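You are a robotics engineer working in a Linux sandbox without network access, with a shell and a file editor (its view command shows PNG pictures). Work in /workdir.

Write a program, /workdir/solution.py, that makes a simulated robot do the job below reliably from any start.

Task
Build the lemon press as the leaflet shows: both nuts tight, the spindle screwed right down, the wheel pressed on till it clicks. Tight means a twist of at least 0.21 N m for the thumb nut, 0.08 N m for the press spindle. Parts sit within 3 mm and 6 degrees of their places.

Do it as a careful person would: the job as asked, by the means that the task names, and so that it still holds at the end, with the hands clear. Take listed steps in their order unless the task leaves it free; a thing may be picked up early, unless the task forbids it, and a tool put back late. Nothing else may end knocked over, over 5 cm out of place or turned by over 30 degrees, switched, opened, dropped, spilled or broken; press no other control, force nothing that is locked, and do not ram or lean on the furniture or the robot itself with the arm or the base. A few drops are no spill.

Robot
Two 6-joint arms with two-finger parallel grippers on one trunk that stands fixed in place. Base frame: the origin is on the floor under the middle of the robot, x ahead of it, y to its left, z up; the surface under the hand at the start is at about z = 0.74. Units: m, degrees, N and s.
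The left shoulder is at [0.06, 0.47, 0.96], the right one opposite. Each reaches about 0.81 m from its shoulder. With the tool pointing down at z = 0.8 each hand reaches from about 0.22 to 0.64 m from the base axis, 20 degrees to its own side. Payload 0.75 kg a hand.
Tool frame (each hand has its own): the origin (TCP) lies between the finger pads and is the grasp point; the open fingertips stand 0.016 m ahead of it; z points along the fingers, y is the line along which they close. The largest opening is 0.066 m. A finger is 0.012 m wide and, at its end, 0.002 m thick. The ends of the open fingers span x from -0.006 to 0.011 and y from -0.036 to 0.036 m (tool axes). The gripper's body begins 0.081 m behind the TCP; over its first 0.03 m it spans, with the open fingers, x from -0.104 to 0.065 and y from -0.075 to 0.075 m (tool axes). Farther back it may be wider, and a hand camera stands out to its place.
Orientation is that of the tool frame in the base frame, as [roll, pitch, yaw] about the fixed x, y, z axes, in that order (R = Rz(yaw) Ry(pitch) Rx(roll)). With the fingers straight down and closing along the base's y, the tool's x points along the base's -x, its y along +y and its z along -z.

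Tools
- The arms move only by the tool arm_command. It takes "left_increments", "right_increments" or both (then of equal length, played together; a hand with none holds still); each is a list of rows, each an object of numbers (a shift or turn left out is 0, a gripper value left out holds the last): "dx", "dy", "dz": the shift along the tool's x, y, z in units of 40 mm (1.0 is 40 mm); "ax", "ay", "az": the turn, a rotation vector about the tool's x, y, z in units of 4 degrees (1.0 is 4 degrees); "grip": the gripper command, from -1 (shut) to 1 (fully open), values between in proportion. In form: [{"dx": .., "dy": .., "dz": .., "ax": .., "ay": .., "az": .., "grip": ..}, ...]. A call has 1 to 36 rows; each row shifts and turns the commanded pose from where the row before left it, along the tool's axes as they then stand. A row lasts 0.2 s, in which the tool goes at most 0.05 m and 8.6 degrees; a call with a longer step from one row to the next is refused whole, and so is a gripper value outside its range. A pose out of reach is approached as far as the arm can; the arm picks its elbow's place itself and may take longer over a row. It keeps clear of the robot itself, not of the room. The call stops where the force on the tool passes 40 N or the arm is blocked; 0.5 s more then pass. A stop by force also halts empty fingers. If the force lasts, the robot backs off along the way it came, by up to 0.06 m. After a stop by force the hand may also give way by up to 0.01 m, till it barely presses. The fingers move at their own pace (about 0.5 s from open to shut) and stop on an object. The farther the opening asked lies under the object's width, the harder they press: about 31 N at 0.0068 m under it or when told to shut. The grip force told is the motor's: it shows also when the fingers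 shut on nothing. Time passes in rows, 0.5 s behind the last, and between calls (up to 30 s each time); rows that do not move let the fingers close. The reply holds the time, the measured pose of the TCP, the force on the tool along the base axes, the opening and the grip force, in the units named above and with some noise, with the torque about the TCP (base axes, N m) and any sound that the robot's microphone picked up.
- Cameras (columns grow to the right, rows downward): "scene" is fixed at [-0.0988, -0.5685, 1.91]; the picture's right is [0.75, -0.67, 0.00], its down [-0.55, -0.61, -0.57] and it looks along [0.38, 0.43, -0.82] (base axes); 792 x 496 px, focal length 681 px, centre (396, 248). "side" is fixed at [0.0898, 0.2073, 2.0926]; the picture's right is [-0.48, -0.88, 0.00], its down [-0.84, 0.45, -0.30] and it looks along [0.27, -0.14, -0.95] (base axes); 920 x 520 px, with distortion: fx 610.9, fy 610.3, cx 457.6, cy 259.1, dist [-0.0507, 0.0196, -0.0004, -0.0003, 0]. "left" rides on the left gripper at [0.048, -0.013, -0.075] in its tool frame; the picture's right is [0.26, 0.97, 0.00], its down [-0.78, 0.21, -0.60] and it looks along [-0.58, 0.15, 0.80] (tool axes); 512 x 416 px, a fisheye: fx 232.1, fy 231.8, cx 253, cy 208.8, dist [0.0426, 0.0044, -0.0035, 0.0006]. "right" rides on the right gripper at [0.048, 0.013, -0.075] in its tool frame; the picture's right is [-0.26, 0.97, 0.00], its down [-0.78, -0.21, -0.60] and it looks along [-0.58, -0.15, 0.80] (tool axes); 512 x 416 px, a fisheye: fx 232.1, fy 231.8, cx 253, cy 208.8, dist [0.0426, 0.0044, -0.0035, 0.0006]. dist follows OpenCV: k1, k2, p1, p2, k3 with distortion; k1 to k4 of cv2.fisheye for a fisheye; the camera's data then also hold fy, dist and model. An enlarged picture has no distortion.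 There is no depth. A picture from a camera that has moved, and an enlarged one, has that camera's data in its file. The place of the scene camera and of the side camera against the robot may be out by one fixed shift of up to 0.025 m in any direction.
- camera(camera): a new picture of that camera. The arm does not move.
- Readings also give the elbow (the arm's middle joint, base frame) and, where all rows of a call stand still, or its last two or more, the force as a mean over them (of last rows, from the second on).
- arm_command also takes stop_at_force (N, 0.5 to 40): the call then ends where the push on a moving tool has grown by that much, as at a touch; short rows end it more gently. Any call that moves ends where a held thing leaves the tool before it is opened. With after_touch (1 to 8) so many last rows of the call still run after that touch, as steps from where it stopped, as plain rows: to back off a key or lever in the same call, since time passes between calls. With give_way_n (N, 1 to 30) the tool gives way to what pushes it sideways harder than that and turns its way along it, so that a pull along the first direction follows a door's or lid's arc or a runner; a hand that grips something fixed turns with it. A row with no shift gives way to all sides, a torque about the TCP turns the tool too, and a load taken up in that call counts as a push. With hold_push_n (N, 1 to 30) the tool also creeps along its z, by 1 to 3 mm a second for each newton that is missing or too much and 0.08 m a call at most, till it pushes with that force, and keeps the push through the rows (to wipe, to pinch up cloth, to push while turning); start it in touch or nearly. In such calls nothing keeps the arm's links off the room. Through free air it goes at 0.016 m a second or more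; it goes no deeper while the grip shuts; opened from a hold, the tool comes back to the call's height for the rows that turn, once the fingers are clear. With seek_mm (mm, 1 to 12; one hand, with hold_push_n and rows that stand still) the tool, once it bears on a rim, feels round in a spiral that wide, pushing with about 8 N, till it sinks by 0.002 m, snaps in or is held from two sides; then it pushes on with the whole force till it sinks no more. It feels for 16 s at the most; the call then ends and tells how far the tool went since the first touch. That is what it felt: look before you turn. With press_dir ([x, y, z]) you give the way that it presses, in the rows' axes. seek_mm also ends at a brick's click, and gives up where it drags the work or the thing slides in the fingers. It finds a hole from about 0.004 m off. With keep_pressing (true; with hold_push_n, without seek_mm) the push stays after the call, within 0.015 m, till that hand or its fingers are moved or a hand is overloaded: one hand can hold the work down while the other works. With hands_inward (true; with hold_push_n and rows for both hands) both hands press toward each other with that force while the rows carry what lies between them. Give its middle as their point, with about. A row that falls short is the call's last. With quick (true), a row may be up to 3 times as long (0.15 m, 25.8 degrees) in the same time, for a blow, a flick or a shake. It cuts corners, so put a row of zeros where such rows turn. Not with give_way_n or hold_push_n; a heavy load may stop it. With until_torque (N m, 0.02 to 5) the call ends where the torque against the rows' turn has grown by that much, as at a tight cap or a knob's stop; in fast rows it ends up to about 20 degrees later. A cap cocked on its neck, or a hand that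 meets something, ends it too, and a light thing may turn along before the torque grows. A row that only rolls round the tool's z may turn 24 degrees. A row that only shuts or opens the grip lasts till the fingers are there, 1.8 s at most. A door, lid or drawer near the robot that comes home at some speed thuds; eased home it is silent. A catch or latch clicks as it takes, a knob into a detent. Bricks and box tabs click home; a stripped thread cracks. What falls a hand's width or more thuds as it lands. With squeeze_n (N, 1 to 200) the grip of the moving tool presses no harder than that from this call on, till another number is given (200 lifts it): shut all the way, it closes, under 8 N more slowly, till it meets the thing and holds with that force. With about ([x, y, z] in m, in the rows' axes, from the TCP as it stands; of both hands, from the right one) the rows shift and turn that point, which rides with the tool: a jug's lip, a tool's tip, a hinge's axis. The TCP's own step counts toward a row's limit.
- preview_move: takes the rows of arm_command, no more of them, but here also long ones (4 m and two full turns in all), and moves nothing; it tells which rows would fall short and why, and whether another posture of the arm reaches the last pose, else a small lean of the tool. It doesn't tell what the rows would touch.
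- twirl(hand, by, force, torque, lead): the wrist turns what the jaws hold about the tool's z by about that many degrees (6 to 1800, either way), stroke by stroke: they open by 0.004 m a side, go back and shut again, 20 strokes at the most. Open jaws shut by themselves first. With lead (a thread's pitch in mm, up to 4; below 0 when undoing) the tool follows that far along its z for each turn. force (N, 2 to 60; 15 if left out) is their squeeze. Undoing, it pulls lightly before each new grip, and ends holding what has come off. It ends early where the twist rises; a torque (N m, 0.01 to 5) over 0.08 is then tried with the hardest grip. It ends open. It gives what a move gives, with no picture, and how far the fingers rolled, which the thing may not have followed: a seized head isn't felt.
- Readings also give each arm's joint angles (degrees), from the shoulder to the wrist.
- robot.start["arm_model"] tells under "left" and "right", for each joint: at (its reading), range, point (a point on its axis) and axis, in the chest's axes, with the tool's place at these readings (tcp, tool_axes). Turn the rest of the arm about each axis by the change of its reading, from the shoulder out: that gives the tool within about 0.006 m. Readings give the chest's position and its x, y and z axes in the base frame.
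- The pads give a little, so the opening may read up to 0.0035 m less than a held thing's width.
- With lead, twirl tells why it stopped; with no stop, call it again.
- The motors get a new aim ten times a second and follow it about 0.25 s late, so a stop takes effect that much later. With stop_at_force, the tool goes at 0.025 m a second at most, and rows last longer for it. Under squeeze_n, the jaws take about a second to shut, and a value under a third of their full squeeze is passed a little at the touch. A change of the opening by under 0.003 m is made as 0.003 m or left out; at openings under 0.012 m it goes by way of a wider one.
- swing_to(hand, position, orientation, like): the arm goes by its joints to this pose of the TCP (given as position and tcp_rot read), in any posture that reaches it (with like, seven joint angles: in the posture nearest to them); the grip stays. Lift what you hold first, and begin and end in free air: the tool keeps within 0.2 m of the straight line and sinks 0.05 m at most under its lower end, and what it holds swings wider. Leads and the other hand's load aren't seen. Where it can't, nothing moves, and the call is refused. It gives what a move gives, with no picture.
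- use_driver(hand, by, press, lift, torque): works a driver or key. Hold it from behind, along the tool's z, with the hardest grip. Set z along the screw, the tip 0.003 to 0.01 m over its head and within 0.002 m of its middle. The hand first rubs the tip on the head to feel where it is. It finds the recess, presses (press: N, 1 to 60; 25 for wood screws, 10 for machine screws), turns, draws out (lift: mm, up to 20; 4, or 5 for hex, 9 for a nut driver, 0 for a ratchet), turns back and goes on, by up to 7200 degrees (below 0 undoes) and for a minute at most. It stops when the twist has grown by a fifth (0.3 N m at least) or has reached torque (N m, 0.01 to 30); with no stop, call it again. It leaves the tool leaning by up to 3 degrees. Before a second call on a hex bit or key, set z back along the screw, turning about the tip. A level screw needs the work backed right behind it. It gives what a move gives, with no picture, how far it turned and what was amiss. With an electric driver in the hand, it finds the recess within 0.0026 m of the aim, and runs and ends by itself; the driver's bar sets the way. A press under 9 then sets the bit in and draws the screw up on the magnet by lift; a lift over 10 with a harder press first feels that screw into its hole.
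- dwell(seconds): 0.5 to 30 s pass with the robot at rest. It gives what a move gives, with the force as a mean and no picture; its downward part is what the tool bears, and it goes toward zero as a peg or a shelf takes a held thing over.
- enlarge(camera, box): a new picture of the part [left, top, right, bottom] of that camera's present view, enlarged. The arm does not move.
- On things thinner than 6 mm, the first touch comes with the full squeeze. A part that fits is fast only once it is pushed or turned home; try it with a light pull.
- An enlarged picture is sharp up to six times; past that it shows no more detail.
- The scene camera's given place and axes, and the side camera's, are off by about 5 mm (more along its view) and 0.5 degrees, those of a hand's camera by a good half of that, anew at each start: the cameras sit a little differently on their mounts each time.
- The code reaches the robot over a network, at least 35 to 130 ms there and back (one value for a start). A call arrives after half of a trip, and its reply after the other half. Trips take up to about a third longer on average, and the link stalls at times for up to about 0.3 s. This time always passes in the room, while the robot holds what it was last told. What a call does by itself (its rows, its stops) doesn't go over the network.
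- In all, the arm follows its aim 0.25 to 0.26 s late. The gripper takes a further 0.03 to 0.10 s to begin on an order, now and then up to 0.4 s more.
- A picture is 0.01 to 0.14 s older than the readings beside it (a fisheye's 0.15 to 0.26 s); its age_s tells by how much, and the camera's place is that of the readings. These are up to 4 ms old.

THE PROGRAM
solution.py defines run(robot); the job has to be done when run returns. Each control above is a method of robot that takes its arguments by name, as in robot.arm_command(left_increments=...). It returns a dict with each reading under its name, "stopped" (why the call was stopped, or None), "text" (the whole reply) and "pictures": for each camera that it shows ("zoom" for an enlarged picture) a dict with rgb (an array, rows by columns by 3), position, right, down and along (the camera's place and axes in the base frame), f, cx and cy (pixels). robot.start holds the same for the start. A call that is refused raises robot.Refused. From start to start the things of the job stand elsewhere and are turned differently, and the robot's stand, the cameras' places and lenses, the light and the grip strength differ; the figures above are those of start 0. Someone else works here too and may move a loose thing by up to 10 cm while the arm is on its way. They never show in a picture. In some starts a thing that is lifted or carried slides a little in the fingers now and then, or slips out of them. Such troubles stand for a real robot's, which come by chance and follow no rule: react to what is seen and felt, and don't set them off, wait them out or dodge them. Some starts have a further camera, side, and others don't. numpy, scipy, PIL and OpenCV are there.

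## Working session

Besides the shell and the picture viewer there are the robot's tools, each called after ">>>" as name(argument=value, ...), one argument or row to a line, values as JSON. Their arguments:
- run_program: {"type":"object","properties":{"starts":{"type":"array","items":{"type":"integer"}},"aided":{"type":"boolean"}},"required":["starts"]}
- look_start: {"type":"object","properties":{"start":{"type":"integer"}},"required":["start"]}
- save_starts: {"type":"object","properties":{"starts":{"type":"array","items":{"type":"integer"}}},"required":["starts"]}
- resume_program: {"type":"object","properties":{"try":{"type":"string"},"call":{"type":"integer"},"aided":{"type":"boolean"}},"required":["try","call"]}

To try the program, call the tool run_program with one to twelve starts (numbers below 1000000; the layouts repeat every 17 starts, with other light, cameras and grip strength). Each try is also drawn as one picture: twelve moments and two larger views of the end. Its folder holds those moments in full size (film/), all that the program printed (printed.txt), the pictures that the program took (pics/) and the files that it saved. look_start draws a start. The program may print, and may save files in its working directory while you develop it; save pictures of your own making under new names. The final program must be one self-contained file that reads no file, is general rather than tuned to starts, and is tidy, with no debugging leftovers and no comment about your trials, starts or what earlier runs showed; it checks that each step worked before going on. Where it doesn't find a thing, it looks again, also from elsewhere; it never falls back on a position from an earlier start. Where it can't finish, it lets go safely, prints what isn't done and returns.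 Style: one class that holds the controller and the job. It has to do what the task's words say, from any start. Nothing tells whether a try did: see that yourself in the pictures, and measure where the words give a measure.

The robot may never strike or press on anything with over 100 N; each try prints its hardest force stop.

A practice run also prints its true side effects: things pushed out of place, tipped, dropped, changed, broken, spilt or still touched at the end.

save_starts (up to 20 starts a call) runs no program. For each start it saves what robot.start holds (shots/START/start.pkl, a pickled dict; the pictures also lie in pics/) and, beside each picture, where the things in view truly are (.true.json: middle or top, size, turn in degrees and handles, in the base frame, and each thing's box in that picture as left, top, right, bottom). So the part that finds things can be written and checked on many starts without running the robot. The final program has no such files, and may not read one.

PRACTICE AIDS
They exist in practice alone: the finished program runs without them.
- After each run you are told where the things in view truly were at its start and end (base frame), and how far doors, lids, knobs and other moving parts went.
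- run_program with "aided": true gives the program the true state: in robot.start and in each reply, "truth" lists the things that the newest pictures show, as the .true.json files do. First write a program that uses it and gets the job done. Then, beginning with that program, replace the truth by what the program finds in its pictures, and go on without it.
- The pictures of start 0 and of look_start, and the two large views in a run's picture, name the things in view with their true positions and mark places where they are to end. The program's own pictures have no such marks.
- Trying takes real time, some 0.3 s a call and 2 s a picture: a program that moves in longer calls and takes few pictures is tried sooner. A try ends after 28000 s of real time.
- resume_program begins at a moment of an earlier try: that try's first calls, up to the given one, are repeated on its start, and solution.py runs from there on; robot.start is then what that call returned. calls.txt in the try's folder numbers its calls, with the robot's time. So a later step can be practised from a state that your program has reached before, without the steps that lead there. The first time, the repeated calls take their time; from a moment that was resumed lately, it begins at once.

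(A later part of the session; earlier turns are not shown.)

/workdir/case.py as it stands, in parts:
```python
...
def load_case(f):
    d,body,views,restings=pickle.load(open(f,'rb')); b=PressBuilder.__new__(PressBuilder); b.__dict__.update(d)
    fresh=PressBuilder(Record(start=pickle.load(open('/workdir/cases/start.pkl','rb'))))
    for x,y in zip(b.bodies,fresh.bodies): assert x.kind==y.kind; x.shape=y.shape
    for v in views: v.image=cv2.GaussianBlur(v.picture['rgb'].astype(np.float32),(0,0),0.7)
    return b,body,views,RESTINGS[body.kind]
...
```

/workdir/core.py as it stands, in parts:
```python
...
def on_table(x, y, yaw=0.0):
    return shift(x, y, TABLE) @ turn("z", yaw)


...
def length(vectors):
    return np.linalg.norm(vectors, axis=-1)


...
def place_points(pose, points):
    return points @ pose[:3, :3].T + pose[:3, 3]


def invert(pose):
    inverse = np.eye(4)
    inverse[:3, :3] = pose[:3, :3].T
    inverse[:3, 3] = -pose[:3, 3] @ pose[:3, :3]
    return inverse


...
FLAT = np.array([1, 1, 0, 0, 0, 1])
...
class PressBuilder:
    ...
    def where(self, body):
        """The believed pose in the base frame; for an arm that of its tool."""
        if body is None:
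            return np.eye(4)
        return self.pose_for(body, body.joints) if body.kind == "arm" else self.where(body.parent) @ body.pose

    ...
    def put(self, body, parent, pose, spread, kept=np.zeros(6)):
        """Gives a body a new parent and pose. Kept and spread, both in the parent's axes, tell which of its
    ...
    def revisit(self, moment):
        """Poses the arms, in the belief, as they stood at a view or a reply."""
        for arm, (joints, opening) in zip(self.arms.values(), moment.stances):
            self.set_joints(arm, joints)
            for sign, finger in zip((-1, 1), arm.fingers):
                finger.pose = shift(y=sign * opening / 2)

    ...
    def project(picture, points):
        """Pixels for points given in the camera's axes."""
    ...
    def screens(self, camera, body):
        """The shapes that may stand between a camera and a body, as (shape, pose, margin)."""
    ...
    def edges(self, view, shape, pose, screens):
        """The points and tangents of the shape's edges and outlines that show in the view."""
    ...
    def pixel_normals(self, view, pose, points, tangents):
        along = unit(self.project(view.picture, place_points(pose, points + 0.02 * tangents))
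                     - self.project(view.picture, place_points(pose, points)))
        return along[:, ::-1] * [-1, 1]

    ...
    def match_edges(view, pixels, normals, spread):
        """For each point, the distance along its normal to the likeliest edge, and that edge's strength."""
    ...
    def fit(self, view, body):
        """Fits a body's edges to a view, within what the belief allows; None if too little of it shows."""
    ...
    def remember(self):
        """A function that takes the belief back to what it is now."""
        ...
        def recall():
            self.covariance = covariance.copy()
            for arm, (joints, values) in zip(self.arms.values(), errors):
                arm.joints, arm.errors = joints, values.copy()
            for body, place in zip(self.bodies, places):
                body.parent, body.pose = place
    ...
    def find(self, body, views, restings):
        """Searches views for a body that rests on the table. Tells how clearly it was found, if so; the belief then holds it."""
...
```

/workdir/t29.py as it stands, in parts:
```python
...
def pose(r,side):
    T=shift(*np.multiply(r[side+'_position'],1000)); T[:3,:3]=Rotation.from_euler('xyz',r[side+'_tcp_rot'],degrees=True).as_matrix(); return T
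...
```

```bash
cd /workdir && export OMP_NUM_THREADS=1 OPENBLAS_NUM_THREADS=1; cat > t74.py <<'EOF'
from case import *
import os
ims=[]
for f in sys.argv[1:]:
    b, body, views, rest = load_case(f)
    if not b.find(body,views,rest[:2]): print(f,'none'); continue
    xy=body.pose[:2,3]; recall=b.remember(); out=[]
    for R,_ in rest[:2]:
        sh=[]
        for v in views:
            recall(); b.revisit(v); b.put(body,None,on_table(*xy)@R,FLAT*1.); ft=b.fit(v,body); sh.append(ft.share if ft else 0)
        out.append(np.array(sh))
    ring=[]
    for v in views:
        recall(); b.revisit(v); tc=invert(b.where(v.camera)); b.put(body,None,on_table(*xy)@rest[1][0],FLAT*1.); ft=b.fit(v,body)
        if ft is None: continue
        pts,tan=b.edges(v,body.shape,ft.pose,b.screens(v.camera,body)); k=np.abs(length(pts[:,:2])-10)<1
        if k.sum()<3: continue
        px=b.project(v.picture,place_points(ft.pose,pts[k])); d,s=b.match_edges(v,px,b.pixel_normals(v,ft.pose,pts[k],tan[k]),1.0); ring.append(np.mean(s*(np.abs(d)<1.2)))
    print(os.path.basename(f)[:-4],'up',out[0],'inv',out[1],f'diff {np.mean(out[1]-out[0]):.2f} ring',np.array(ring))
    v=views[0]; b.revisit(v); c=np.int32(b.project(v.picture,place_points(invert(b.where(v.camera)),np.r_[xy,748.]))).clip(25,[487,391])
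    ims.append(cv2.resize(v.picture['rgb'][c[1]-25:c[1]+25,c[0]-25:c[0]+25,::-1],(120,120),interpolation=cv2.INTER_CUBIC))
while len(ims)%10: ims.append(ims[0]*0)
cv2.imwrite('v/a.png',np.vstack([np.hstack(ims[i:i+10]) for i in range(0,len(ims),10)]))
EOF
python3 t74.py cases/02*_nut_*.pkl
```

```text
021_start52_nut_52 up [0.94 0.7  0.78] inv [0.57 0.42 0.44] diff -0.33 ring [0.   0.   0.01]
021_start53_nut_50 up [0.83 0.78 0.71] inv [0.78 0.9  0.74] diff 0.03 ring [0.56 1.   0.88]
022_start68_nut_51 up [0.72 0.92 0.  ] inv [0.39 0.46 0.  ] diff -0.27 ring [0.   0.15]
022_start68_nut_751 up [0.78 0.83 1.  ] inv [0.42 0.43 0.41] diff -0.45 ring [0.06 0.   0.05]
022_start69_nut_685 up [0.8  1.   0.92] inv [0.44 0.43 0.5 ] diff -0.45 ring [0.02 0.03 0.01]
022_start69_nut_74 up [0.8  0.   0.92] inv [0.37 0.   0.44] diff -0.30 ring [0.   0.16]
022_start70_nut_73 up [0.94 0.77 0.84] inv [0.92 0.83 0.92] diff 0.04 ring [0.93 1.   0.94]
022_start71_nut_50 up [0.73 0.77 0.67] inv [0.4  0.42 0.44] diff -0.30 ring [0. 0. 0.]
022_start72_nut_75 up [0.68 0.65 0.75] inv [0.34 0.4  0.49] diff -0.28 ring [0.   0.01 0.06]
022_start73_nut_74 up [0.78 0.   0.83] inv [0.38 0.   0.43] diff -0.27 ring [0.   0.29]
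022_start74_nut_50 up [0.8  0.78 0.86] inv [0.41 0.41 0.47] diff -0.38 ring [0.12 0.   0.  ]
022_start74_nut_84 up [0.78 0.75 0.77] inv [0.51 0.41 0.49] diff -0.30 ring [0.01 0.01 0.  ]
022_start75_nut_54 up [0.75 0.83 1.  ] inv [0.47 0.43 0.46] diff -0.41 ring [0.   0.01 0.  ]
022_start76_nut_74 up [0.72 0.81 0.79] inv [0.45 0.45 0.43] diff -0.33 ring [0.   0.   0.02]
022_start78_nut_56 up [0.78 0.81 0.82] inv [0.45 0.4  0.53] diff -0.35 ring [0.14 0.   0.01]
023_start79_nut_67 up [0.77 0.78 0.75] inv [0.42 0.5  0.42] diff -0.32 ring [0.   0.   0.02]
023_start81_nut_65 up [0.94 0.87 0.94] inv [0.5  0.37 0.54] diff -0.44 ring [0.16 0.   0.  ]
023_start84_nut_685 up [0.97 0.98 0.89] inv [0.5  0.47 0.44] diff -0.48 ring [0.07 0.   0.  ]
023_start88_nut_707 up [0.89 0.7  0.77] inv [0.5  0.41 0.38] diff -0.35 ring [0.06 0.   0.  ]
024_start89_nut_51 up [0.97 0.95 0.82] inv [0.96 0.8  0.91] diff -0.02 ring [0.98 0.65 1.  ]
```

View /workdir/v/a.png

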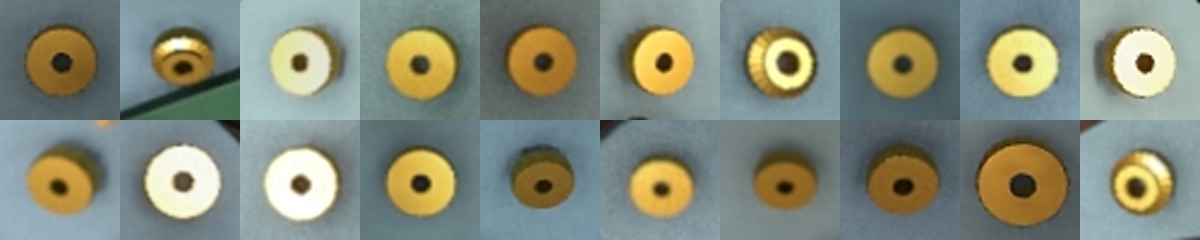

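```bash
cd /workdir && ls && wc -l src/*.py
```

```text
aims.py
allcases.py
an.py
build.py
case.py
cases
cfg.py
core.py
core_bg.py
dev0.py
dev1.py
dims.py
drops.py
e1.py
e2.py
e3.py
e4.py
e5.py
ed.py
exp1.py
exp2.py
exp3.py
exp4.py
exp5.py
exp6.py
exp7.py
exp8.py
explib.py
ff.py
final.py
kin.py
lay
log.txt
m2.sh
m3.py
m4.py
mock.py
mont.py
off.py
off_bg.py
pics
plot.py
replay.py
rp.py
runs
scene.py
shots
show.py
solution.py
src
src_020
src_021
start0
t1.py
t10.py
t11.py
t12.py
t13.py
t14.py
t15.py
t16.py
t17.py
t18.py
t19.py
t2.py
t20.py
t21.py
t22.py
t23.py
t24.py
t25.py
t26.py
t27.py
t27bg.py
t28.py
t29.py
t3.py
t30.py
t31.py
t32.py
t33.py
t34.py
t35.py
t36.py
t37.py
t38.py
t39.py
t4.py
t40.py
t41.py
t42.py
t43.py
t44.py
t45.py
t46.py
t47.py
t48.py
t49.py
t5.py
t50.py
t51.py
t52.py
t53.py
t54.py
t55.py
t6.py
t60.py
t61.py
t62.py
t63.py
t64.py
t65.py
t66.py
t7.py
t70.py
t71.py
t72.py
t73.py
t74.py
t8.py
t9.py
top.py
txt.py
v
   149 src/10_geometry.py
   304 src/20_shapes.py
    55 src/25_grasps.py
   161 src/30_belief.py
   189 src/40_vision.py
   206 src/45_find.py
   120 src/47_tumbled.py
   146 src/50_motion.py
   217 src/55_plan.py
   312 src/60_handling.py
    97 src/65_screw.py
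   286 src/70_job.py
  2242 total
```

```bash
cd /workdir && cat src/10_geometry.py src/20_shapes.py
```

```text
"""Builds the lemon press with two arms.

Lengths are in millimetres and angles in degrees. A pose is a 4 x 4 matrix; a twist is a shift followed by a
rotation vector. The poses of all things and the arms' calibration form one Kalman filter, which is fed by
fitting the edges of each thing's shape to the cameras' pictures.
"""
import contextlib
import itertools
from types import SimpleNamespace as Record

import cv2
import numpy as np
from scipy.ndimage import binary_erosion
from scipy.spatial import ConvexHull, cKDTree
from scipy.spatial.transform import Rotation

TABLE = 740.0
RADIAN = np.pi / 180
UP = np.array([0.0, 0.0, 1.0])


# ---------------------------------------------------------------------------------------------------- geometry

def shift(x=0.0, y=0.0, z=0.0):
    pose = np.eye(4)
    pose[:3, 3] = x, y, z
    return pose


def turn(axis, angle):
    i, j = {"x": (1, 2), "y": (2, 0), "z": (0, 1)}[axis]
    pose = np.eye(4)
    pose[i, i] = pose[j, j] = np.cos(angle * RADIAN)
    pose[j, i] = np.sin(angle * RADIAN)
    pose[i, j] = -pose[j, i]
    return pose


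def on_table(x, y, yaw=0.0):
    return shift(x, y, TABLE) @ turn("z", yaw)


def yaw_of(pose):
    return np.arctan2(pose[1, 0], pose[0, 0]) / RADIAN


def angle_between(a, b):
    return np.arctan2(length(np.cross(a, b)), np.dot(a, b)) / RADIAN


def length(vectors):
    return np.linalg.norm(vectors, axis=-1)


def unit(vectors):
    return vectors / (length(vectors)[..., None] + 1e-12)


def spread_out(points, count):
    """The indices of that many points which lie far from each other."""
    picks, distance = [0], length(points - points[0])
    while len(picks) < min(count, len(points)):
        picks.append(int(distance.argmax()))
        distance = np.minimum(distance, length(points - points[picks[-1]]))
    return picks


def place_points(pose, points):
    return points @ pose[:3, :3].T + pose[:3, 3]


def invert(pose):
    inverse = np.eye(4)
    inverse[:3, :3] = pose[:3, :3].T
    inverse[:3, 3] = -pose[:3, 3] @ pose[:3, :3]
    return inverse


def pose_of(twist):
    pose = shift(*twist[:3])
    pose[:3, :3] = cv2.Rodrigues(np.asarray(twist[3:], float) * RADIAN)[0]
    return pose


def twist_between(start, end):
    step = invert(start) @ end
    return np.r_[step[:3, 3], Rotation.from_matrix(step[:3, :3]).as_rotvec() / RADIAN]


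def adjoint(pose):
    """The matrix that carries a twist from the pose's own axes to the axes in which the pose is given."""
    matrix = np.zeros((6, 6))
    matrix[:3, :3] = matrix[3:, 3:] = pose[:3, :3]
    matrix[:3, 3:] = np.cross(pose[:3, 3], pose[:3, :3].T).T * RADIAN
    return matrix


# -------------------------------------------------------------------------------------------------- kinematics

SHOULDER = {"left": np.array([60.0, 470.0, 960.0]), "right": np.array([60.0, -470.0, 960.0])}
JOINT_SIGNS = {"left": np.array([-1, 1, 1, -1, 1, -1]), "right": np.ones(6)}
JOINT_AXES = "zyyxyx"
LOWEST_JOINTS, HIGHEST_JOINTS = np.array([-165, -95, 18, -145, 9, -173]), np.array([165, 70, 168, 145, 125, 173])
ELBOW_OFFSET, UPPER_ARM, FOREARM, WRIST_TO_TOOL = 59.55, 300.0, 300.0, 200.3
LINKS = [np.eye(4), np.eye(4), shift(ELBOW_OFFSET, 0, UPPER_ARM) @ turn("y", -90), shift(FOREARM), np.eye(4), np.eye(4)]
FLANGE = shift(WRIST_TO_TOOL) @ turn("y", 90)


def link_poses(side, joints):
    """The poses of the six links, from the waist outward, and last that of the tool."""
    poses = [shift(*SHOULDER[side])]
    for link, axis, angle in zip(LINKS, JOINT_AXES, joints * JOINT_SIGNS[side]):
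        poses.append(poses[-1] @ link @ turn(axis, angle))
    return poses[1:] + [poses[-1] @ FLANGE]


def tool_pose(side, joints):
    return link_poses(side, joints)[-1]


def joint_twists(side, joints):
    """The twist in the base frame for one degree of each joint, as columns."""
    poses = link_poses(side, joints)
    axes = np.array([pose[:3, "xyz".index(axis)] for pose, axis in zip(poses, JOINT_AXES)]) * JOINT_SIGNS[side][:, None]
    return np.vstack([np.cross([pose[:3, 3] for pose in poses[:6]], axes).T * RADIAN, axes.T])


def solve_joints(side, pose):
    """The joint angles with the elbow up for a pose of the tool, or None if it is out of reach."""
    wrist = pose[:3, 3] - WRIST_TO_TOOL * pose[:3, 2] - SHOULDER[side]
    upper, crook = np.hypot(ELBOW_OFFSET, UPPER_ARM), np.arctan2(ELBOW_OFFSET, UPPER_ARM)
    cosine = (wrist @ wrist - upper ** 2 - FOREARM ** 2) / (2 * upper * FOREARM)
    if abs(cosine) > 1:
        return None
    bend = np.arccos(cosine)
    rise = np.arctan2(wrist[2], np.hypot(*wrist[:2])) + np.arctan2(FOREARM * np.sin(bend), upper + FOREARM * cosine)
    waist, shoulder, elbow = np.array([np.arctan2(wrist[1], wrist[0]), np.pi / 2 - crook - rise, bend + crook]) / RADIAN
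    hand = (turn("z", waist) @ turn("y", shoulder + elbow - 90)).T @ pose @ turn("y", -90)
    wrist_angles = np.arctan2([hand[1, 0], np.hypot(hand[1, 0], hand[2, 0]), hand[0, 1]],
                              [-hand[2, 0], hand[0, 0], hand[0, 2]])
    return np.r_[waist, shoulder, elbow, wrist_angles / RADIAN] * JOINT_SIGNS[side]


def leaning(side, point, tilt=0.0, twist=0.0):
    """A tool pose whose fingers point down and, by the tilt, away from the shoulder."""
    outward = np.asarray(point) - SHOULDER[side]
    return shift(*point) @ turn("z", np.arctan2(outward[1], outward[0]) / RADIAN) @ turn("y", 180 - tilt) @ turn("z", twist)


# ------------------------------------------------------------------------------------------------------ shapes
# A shape has edges (points with tangents), convex solids that hide what lies behind them, and a skin of coloured
# surface points. An edge with a radius is the axis of a round bar, and stands for its outline on one side.

PLATE_TOP, ROD_OFFSET, ROD_TOP = 11.8, 93.0, 137.0
PAN_FLOOR, BOSS_TOP, POCKET_RADIUS = 3.0, 15.0, 40.1
STAVE_LENGTH, TUBE_LENGTH, BEAM_HEIGHT, NUT_HEIGHT, HOOP_HEIGHT, RAM_HEIGHT = 64.0, 92.0, 20.0, 12.0, 15.0, 68.0
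THREAD_LENGTH, COLLAR_HEIGHT, STUB_TOP, WHEEL_HEIGHT = 46.0, 14.0, 26.0, 23.9
TIP_X, TIP_Z, FINGER_SLOPE, WIDEST = 3.5, 15.1, 0.104, 66.0
MOST_FACES = 18


def new_shape():
    return Record(points=[], tangents=[], radii=[], solids=[])


def circle(radius, centre=(0, 0), corners=72):
    angles = (np.arange(corners) + 0.5) * 2 * np.pi / corners
    return np.c_[np.cos(angles), np.sin(angles)] * radius + centre


def rectangle(half_x, half_y, centre=(0, 0), rounding=0.0, corners=24):
    arcs = circle(1.0, corners=corners if rounding else 4)
    return np.sign(arcs) * [half_x - rounding, half_y - rounding] + arcs * rounding + centre


def turned(outline, angle):
    return np.asarray(outline, float) @ turn("z", angle)[:2, :2].T


def at_height(outline, z):
    return np.c_[outline, np.full(len(outline), z)]


def add_edge(shape, corners, spacing, radius=0.0):
    """Samples a chain of straight lines evenly."""
    corners = np.asarray(corners, float)
    steps = np.diff(corners, axis=0)
    along = np.r_[0, np.cumsum(length(steps))]
    count = max(1, round(along[-1] / spacing))
    marks = (np.arange(count) + 0.5) * along[-1] / count
    piece = np.searchsorted(along, marks) - 1
    shape.radii += [radius] * count
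    shape.tangents.append(unit(steps[piece]))
    shape.points.append(corners[piece] + unit(steps[piece]) * (marks - along[piece])[:, None])


def add_rim(shape, outline, z, spacing, radius=0.0):
    add_edge(shape, at_height(np.vstack([outline, outline[:1]]), z), spacing, radius)


def add_uprights(shape, outline, bottom, top, spacing):
    for x, y in outline:
        add_edge(shape, [(x, y, bottom), (x, y, top)], spacing)


def add_prism(shape, outline, bottom, top, colour):
    shape.solids.append((np.vstack([at_height(outline, bottom), at_height(outline, top)]), colour))


def add_cylinder(shape, radius, bottom, top, colour, centre=(0, 0), spacing=None):
    add_prism(shape, circle(radius, centre, 16), bottom, top, colour)
    for side in (-1, 1) if spacing else ():
        add_edge(shape, [(*centre, bottom), (*centre, top)], spacing, side * radius)


def add_ring(shape, inner, outer, bottom, top, colour, pieces=16):
    inside, outside = circle(inner / np.cos(np.pi / pieces), corners=pieces), circle(outer, corners=pieces)
    for k in range(pieces):
        add_prism(shape, [inside[k - 1], outside[k - 1], outside[k], inside[k]], bottom, top, colour)


def depth_in(planes, points):
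    """How far each point lies inside each solid (points by solids); negative outside."""
    heights = points @ planes[..., :3].reshape(-1, 3).T + planes[..., 3].ravel()
    return -heights.reshape(len(points), *planes.shape[:2]).max(axis=2)


def finish(shape, spacing=4.0):
    """Turns the lists into arrays, the solids into their faces' planes, and samples the skin."""
    shape.points, shape.tangents = (np.vstack(rows + [np.zeros((0, 3))]) for rows in (shape.points, shape.tangents))
    shape.radii = np.reshape(shape.radii, (-1, 1))
    planes, skin, colours = [], [], []
    for corners, colour in shape.solids:
        hull = ConvexHull(corners)
        faces = np.unique(hull.equations.round(4) + 0.0, axis=0)
        planes.append(np.resize(faces, (MOST_FACES, 4)))
        for face in faces:
            flat = corners[np.abs(corners @ face[:3] + face[3]) < 0.05]
            middle = flat.mean(axis=0)
            axes = np.linalg.svd(flat - middle)[2][:2]
            reach = np.abs((flat - middle) @ axes.T).max(axis=0)
            ticks = [((np.arange(n) + 0.5) / n * 2 - 1) * r for r, n in zip(reach, np.ceil(2 * reach / spacing))]
            grid = middle + np.array(list(itertools.product(*ticks))) @ axes
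            grid = grid[depth_in(faces[None], grid)[:, 0] > -0.1]
            skin.append(np.c_[grid, np.tile(face[:3], (len(grid), 1))])
            colours += [colour] * len(grid)
    shape.planes, skin = np.array(planes), np.vstack(skin)
    outer = depth_in(shape.planes, skin[:, :3] + 0.3 * skin[:, 3:]).max(axis=1) < 0
    shape.skin, shape.normals, shape.colours = skin[outer, :3], skin[outer, 3:], np.array(colours)[outer]
    shape.corners = np.vstack([corners for corners, _ in shape.solids])
    shape.middle = (shape.corners.min(axis=0) + shape.corners.max(axis=0)) / 2
    shape.half = shape.corners.max(axis=0) - shape.middle
    shape.radius = length(shape.corners - shape.middle).max()
    return shape


def base_shape():
    shape = new_shape()
    add_rim(shape, rectangle(114.5, 82.5, rounding=11.6), 11.5, 8)
    add_rim(shape, rectangle(115, 83, rounding=12), 1.0, 12)
    add_prism(shape, rectangle(115, 83, rounding=12, corners=12), 0, 11.5, "green")
    for peg in np.vstack([rectangle(45, 74.5), rectangle(74.5, 45)]):
        add_cylinder(shape, 3.8, 11.5, 16.5, "green", peg, 2.5)
        add_rim(shape, circle(3.8, peg), 12, 4)
    for x in (-ROD_OFFSET, ROD_OFFSET):
        add_cylinder(shape, 3.95, 11.5, ROD_TOP - 1, "steel", (x, 0), 5)
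        add_rim(shape, circle(3, (x, 0)), ROD_TOP, 2)
    return finish(shape)


def pan_shape():
    shape = new_shape()
    add_rim(shape, rectangle(69.7, 69.7, rounding=9.7), 19.5, 7)
    add_rim(shape, rectangle(70, 70, rounding=10), 0.7, 10)
    add_rim(shape, rectangle(67.7, 67.7, rounding=7.7), 19.5, 10)
    add_prism(shape, rectangle(70, 70, rounding=10, corners=12), 0, PAN_FLOOR, "cream")
    add_cylinder(shape, 35, 0, BOSS_TOP, "cream")
    for angle in range(0, 360, 90):
        add_prism(shape, turned(rectangle(1.2, 63, (68.8, 0)), angle), 0, 19.7, "cream")
    add_prism(shape, rectangle(11.9, 13, (0, -83)), 0, PAN_FLOOR, "cream")
    for side in (-1, 1):
        add_prism(shape, rectangle(1.25, 13, (side * 10.65, -83)), 0, 15, "cream")
        add_edge(shape, [(side * 11.9, -72, 15), (side * 11.9, -96, 15)], 4)
    add_edge(shape, [(-11.9, -72, 0.3), (-11.9, -96, 0.3), (11.9, -96, 0.3), (11.9, -72, 0.3)], 4)
    for angle in range(90, 450, 36):
        wall = turned(rectangle(1.2, 7.8, (46.4, 0)), angle)
        wedge = np.vstack([turned([(35.3, 9.6), (44.7, 9.6)], angle), turned([(44.7, -9.6), (35.3, -9.6)], angle + 36)])
        for outline in (wall, wedge):
            add_prism(shape, outline, 0, BOSS_TOP, "cream")
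            add_rim(shape, outline, BOSS_TOP, 4)
        add_edge(shape, at_height(turned([(35, -7.5), (35, 7.5)], angle), BOSS_TOP), 4)
    return finish(shape)


def rack_shape():
    shape = new_shape()
    outline = rectangle(90, 45)
    add_rim(shape, outline, 19, 6)
    add_rim(shape, outline, 0, 8)
    add_uprights(shape, outline, 1, 18, 6)
    add_prism(shape, outline, 0, 19, "brown")
    for slot in RACK_SLOTS:
        add_rim(shape, rectangle(10.25, 5.9, slot[:2, 3]), 19, 8)
    return finish(shape)


def stave_shape():
    shape = new_shape()
    add_uprights(shape, rectangle(8.9, 4.4), 3, STAVE_LENGTH - 3, 4)
    for z, end in ((2.3, 0.0), (STAVE_LENGTH - 2.3, STAVE_LENGTH)):
        add_rim(shape, rectangle(9.05, 4.55), z, 2)
        add_rim(shape, rectangle(7.5, 3.0), end, 2)
    shape.solids.append((np.vstack([at_height(rectangle(8.8, 4.3), z) for z in (2.3, STAVE_LENGTH - 2.3)]
                                   + [at_height(rectangle(7.5, 3.0), z) for z in (0, STAVE_LENGTH)]), "wood"))
    return finish(shape, 3)


def hoop_shape():
    shape = new_shape()
    for radius, z in ((49.05, HOOP_HEIGHT), (37.3, HOOP_HEIGHT - 0.3), (37.25, 12.1), (49.2, -0.5), (46.8, 0.5)):
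        add_rim(shape, circle(radius), z, 5)
    add_ring(shape, 37.3, 49.3, 12, HOOP_HEIGHT, "steel", 24)
    add_ring(shape, 46.7, 49.3, 0, 12, "steel", 24)
    return finish(shape)


def ram_shape():
    shape = new_shape()
    add_rim(shape, circle(33.95), 12.9, 4)
    add_rim(shape, circle(34.05), 0.7, 4)
    add_rim(shape, circle(13.85), RAM_HEIGHT - 0.35, 3)
    add_cylinder(shape, 34, 0, 13, "wood", spacing=4)
    add_cylinder(shape, 14, 13, RAM_HEIGHT - 3, "wood", spacing=4)
    add_cylinder(shape, 14, RAM_HEIGHT - 3, RAM_HEIGHT, "steel")
    return finish(shape)


def stand_shape():
    shape = new_shape()
    for outline, top in ((rectangle(52.5, 30, (5, 0)), 6), (rectangle(22.5, 30, (80, 0)), 24)):
        add_rim(shape, outline, top, 5)
        add_prism(shape, outline, 0, top, "brown")
    add_rim(shape, rectangle(75, 30, (27.5, 0)), 0, 6)
    add_rim(shape, circle(7.5, (80, 0)), 24, 3)
    return finish(shape)


def tube_shape():
    shape = new_shape()
    add_cylinder(shape, 9, 0, TUBE_LENGTH, "steel", spacing=4)
    for radius, z in itertools.product((9, 4.4), (0, TUBE_LENGTH)):
        add_rim(shape, circle(radius), z, 2)
    return finish(shape)


def beam_shape():
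    shape = new_shape()
    outline = rectangle(108, 15)
    add_prism(shape, outline, 0, BEAM_HEIGHT, "green")
    add_uprights(shape, outline, 1, BEAM_HEIGHT - 1, 4)
    for z in (0, BEAM_HEIGHT):
        add_rim(shape, outline, z, 4)
        for x, radius in ((-ROD_OFFSET, 4.6), (0, 6.6), (ROD_OFFSET, 4.6)):
            add_rim(shape, circle(radius, (x, 0)), z, 2)
    return finish(shape)


def nut_shape():
    shape = new_shape()
    add_cylinder(shape, 15, 1.3, NUT_HEIGHT - 1.3, "brass", spacing=2.5)
    add_cylinder(shape, 14, 1.3, NUT_HEIGHT, "gleaming brass")
    add_cylinder(shape, 9.5, 0, 1.3, "gleaming brass")
    for radius, z, spacing in ((14.95, 1.4, 2.5), (14.35, NUT_HEIGHT - 0.5, 2.5), (4.3, NUT_HEIGHT - 0.5, 1.5),
                               (10.3, -1.1, 3), (10.0, -3.6, 3), (4.5, -2.0, 1.5)):
        add_rim(shape, circle(radius), z, spacing)
    return finish(shape)


def spindle_shape():
    """Its origin lies under the collar, its z points to the stub."""
    shape = new_shape()
    add_cylinder(shape, 14, 0, COLLAR_HEIGHT, "brass", spacing=2)
    add_cylinder(shape, 5, COLLAR_HEIGHT, STUB_TOP, "steel", spacing=2)
    add_cylinder(shape, 6, 3 - THREAD_LENGTH, 0, "steel", spacing=2)
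    add_cylinder(shape, 3.5, -THREAD_LENGTH, 0, "steel")
    for radius, z in ((13.7, 0.5), (13.5, COLLAR_HEIGHT - 0.1), (4.6, STUB_TOP), (3.2, 0.4 - THREAD_LENGTH)):
        add_rim(shape, circle(radius), z, 2)
    return finish(shape, 3)


def wheel_shape():
    shape = new_shape()
    add_cylinder(shape, 12, 0, WHEEL_HEIGHT, "red", spacing=2.5)
    add_ring(shape, 33.8, 41.4, 1.4, 9.8, "red", 24)
    add_rim(shape, circle(37.8), 7.4, 3, 4.2)
    for radius, z, spacing in ((11.8, WHEEL_HEIGHT, 2.5), (11.7, -0.3, 3), (34.05, 9.8, 4), (33.4, 1.3, 4), (41.7, 1.3, 4)):
        add_rim(shape, circle(radius), z, spacing)
    return finish(shape)


def finger_shape(side):
    """A finger on the tool's positive or negative y, with the jaws shut."""
    def inner(x, z):
        return x, side * FINGER_SLOPE * (TIP_Z - z), z

    def outer(x, z):
        return x, side * min(1.6 + 0.455 * (TIP_Z - z), 27), z

    shape = new_shape()
    blade = [(-1.45, TIP_Z), (8.5, TIP_Z), (18.6, -36), (-19.9, -36)]
    knuckle = [(18.6, -36), (28, -45), (29, -53), (22, -62), (-22, -62), (-27, -55), (-19.9, -36)]
    for outline in (blade, knuckle, rectangle(20, 7, (0, -68))):
        shape.solids.append((np.array([face(x, z) for x, z in outline for face in (inner, outer)]), "dark"))
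    add_edge(shape, [outer(16.4, -25), outer(8.5, TIP_Z)], 1.5)
    add_edge(shape, [inner(*blade[3]), inner(*blade[0]), inner(*blade[1])], 1.5)
    return finish(shape)


def palm_shape(side):
    """The rail, the motor, the hand camera and the bracket behind the fingers."""
    shape = new_shape()
    for outline, front, back in ((rectangle(20, 75), -74, -101), (rectangle(32, 27, (-9, 0)), -89, -215),
                                 (rectangle(23, 13, (43, 13 * side)), -68, -93),
                                 (rectangle(40, 23, (-78, 0)), -95, -143)):
        add_prism(shape, outline, back, front, "dark")
    return finish(shape, 8)


RACK_SLOTS = [shift(34 * k, y, 5) for y in (-26, 26) for k in range(-2, 3)]
STAND_SLOTS = [shift(x, 0, 6) for x in (-27.5, 27.5)]

ROUND = ("hoop", "ram", "tube", "nut", "spindle", "wheel")

# The ways in which each thing can rest on the table, each with the turn after which it looks the same.
UPRIGHT = np.eye(4)
RESTINGS = {"base": [(turn("z", -180), 180)], "pan": [(UPRIGHT, 360)], "rack": [(UPRIGHT, 180)], "stand": [(UPRIGHT, 360)],
            "hoop": [(UPRIGHT, 0)], "wheel": [(UPRIGHT, 0)], "beam": [(UPRIGHT, 180)],
            "nut": [(UPRIGHT, 0), (shift(z=11.2) @ turn("y", 180), 0), (shift(-6, 0, 14.9) @ turn("y", 90), 360)],
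            "ram": [(UPRIGHT, 0), (shift(z=36.4) @ turn("y", 110), 360), (shift(z=17) @ turn("y", 30), 360)],
            "spindle": [(shift(z=13.8) @ turn("y", 80.5), 360), (shift(z=THREAD_LENGTH), 0)],
            "stave": [(UPRIGHT, 180), (shift(0, 32, 4.4) @ turn("x", 90), 180), (shift(-32, 0, 8.9) @ turn("y", 90), 180)],
            "tube": [(UPRIGHT, 0), (shift(-46, 0, 9) @ turn("y", 90), 180)]}

# The looks of each material: mean and spread of log(red / green), log(blue / green) and log(green), less the table's.
COLOURS = {"table": [((0, 0, -0.05), (0.04, 0.04, 0.3))],
           "green": [((-0.17, -0.29, -0.45), (0.13, 0.08, 0.35))],
           "brown": [((0.42, -0.2, -0.85), (0.12, 0.09, 0.35))],
           "wood": [((0.46, -0.42, -0.55), (0.14, 0.11, 0.5))],
           "cream": [((0.2, -0.14, 0.25), (0.07, 0.08, 0.25))],
           "steel": [((0.13, -0.08, -0.35), (0.09, 0.075, 0.55)), ((0.06, -0.04, -0.85), (0.07, 0.06, 0.25))],
           "brass": [((0.33, -0.8, -0.4), (0.13, 0.27, 0.7)), ((0.22, -0.4, -0.7), (0.09, 0.15, 0.4))],
           "gleaming brass": [((0.33, -0.8, -0.4), (0.13, 0.27, 0.7)), ((0.19, -0.3, 0.45), (0.07, 0.22, 0.2))],
           "red": [((1.0, -0.17, -0.85), (0.28, 0.18, 0.45))]}
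```

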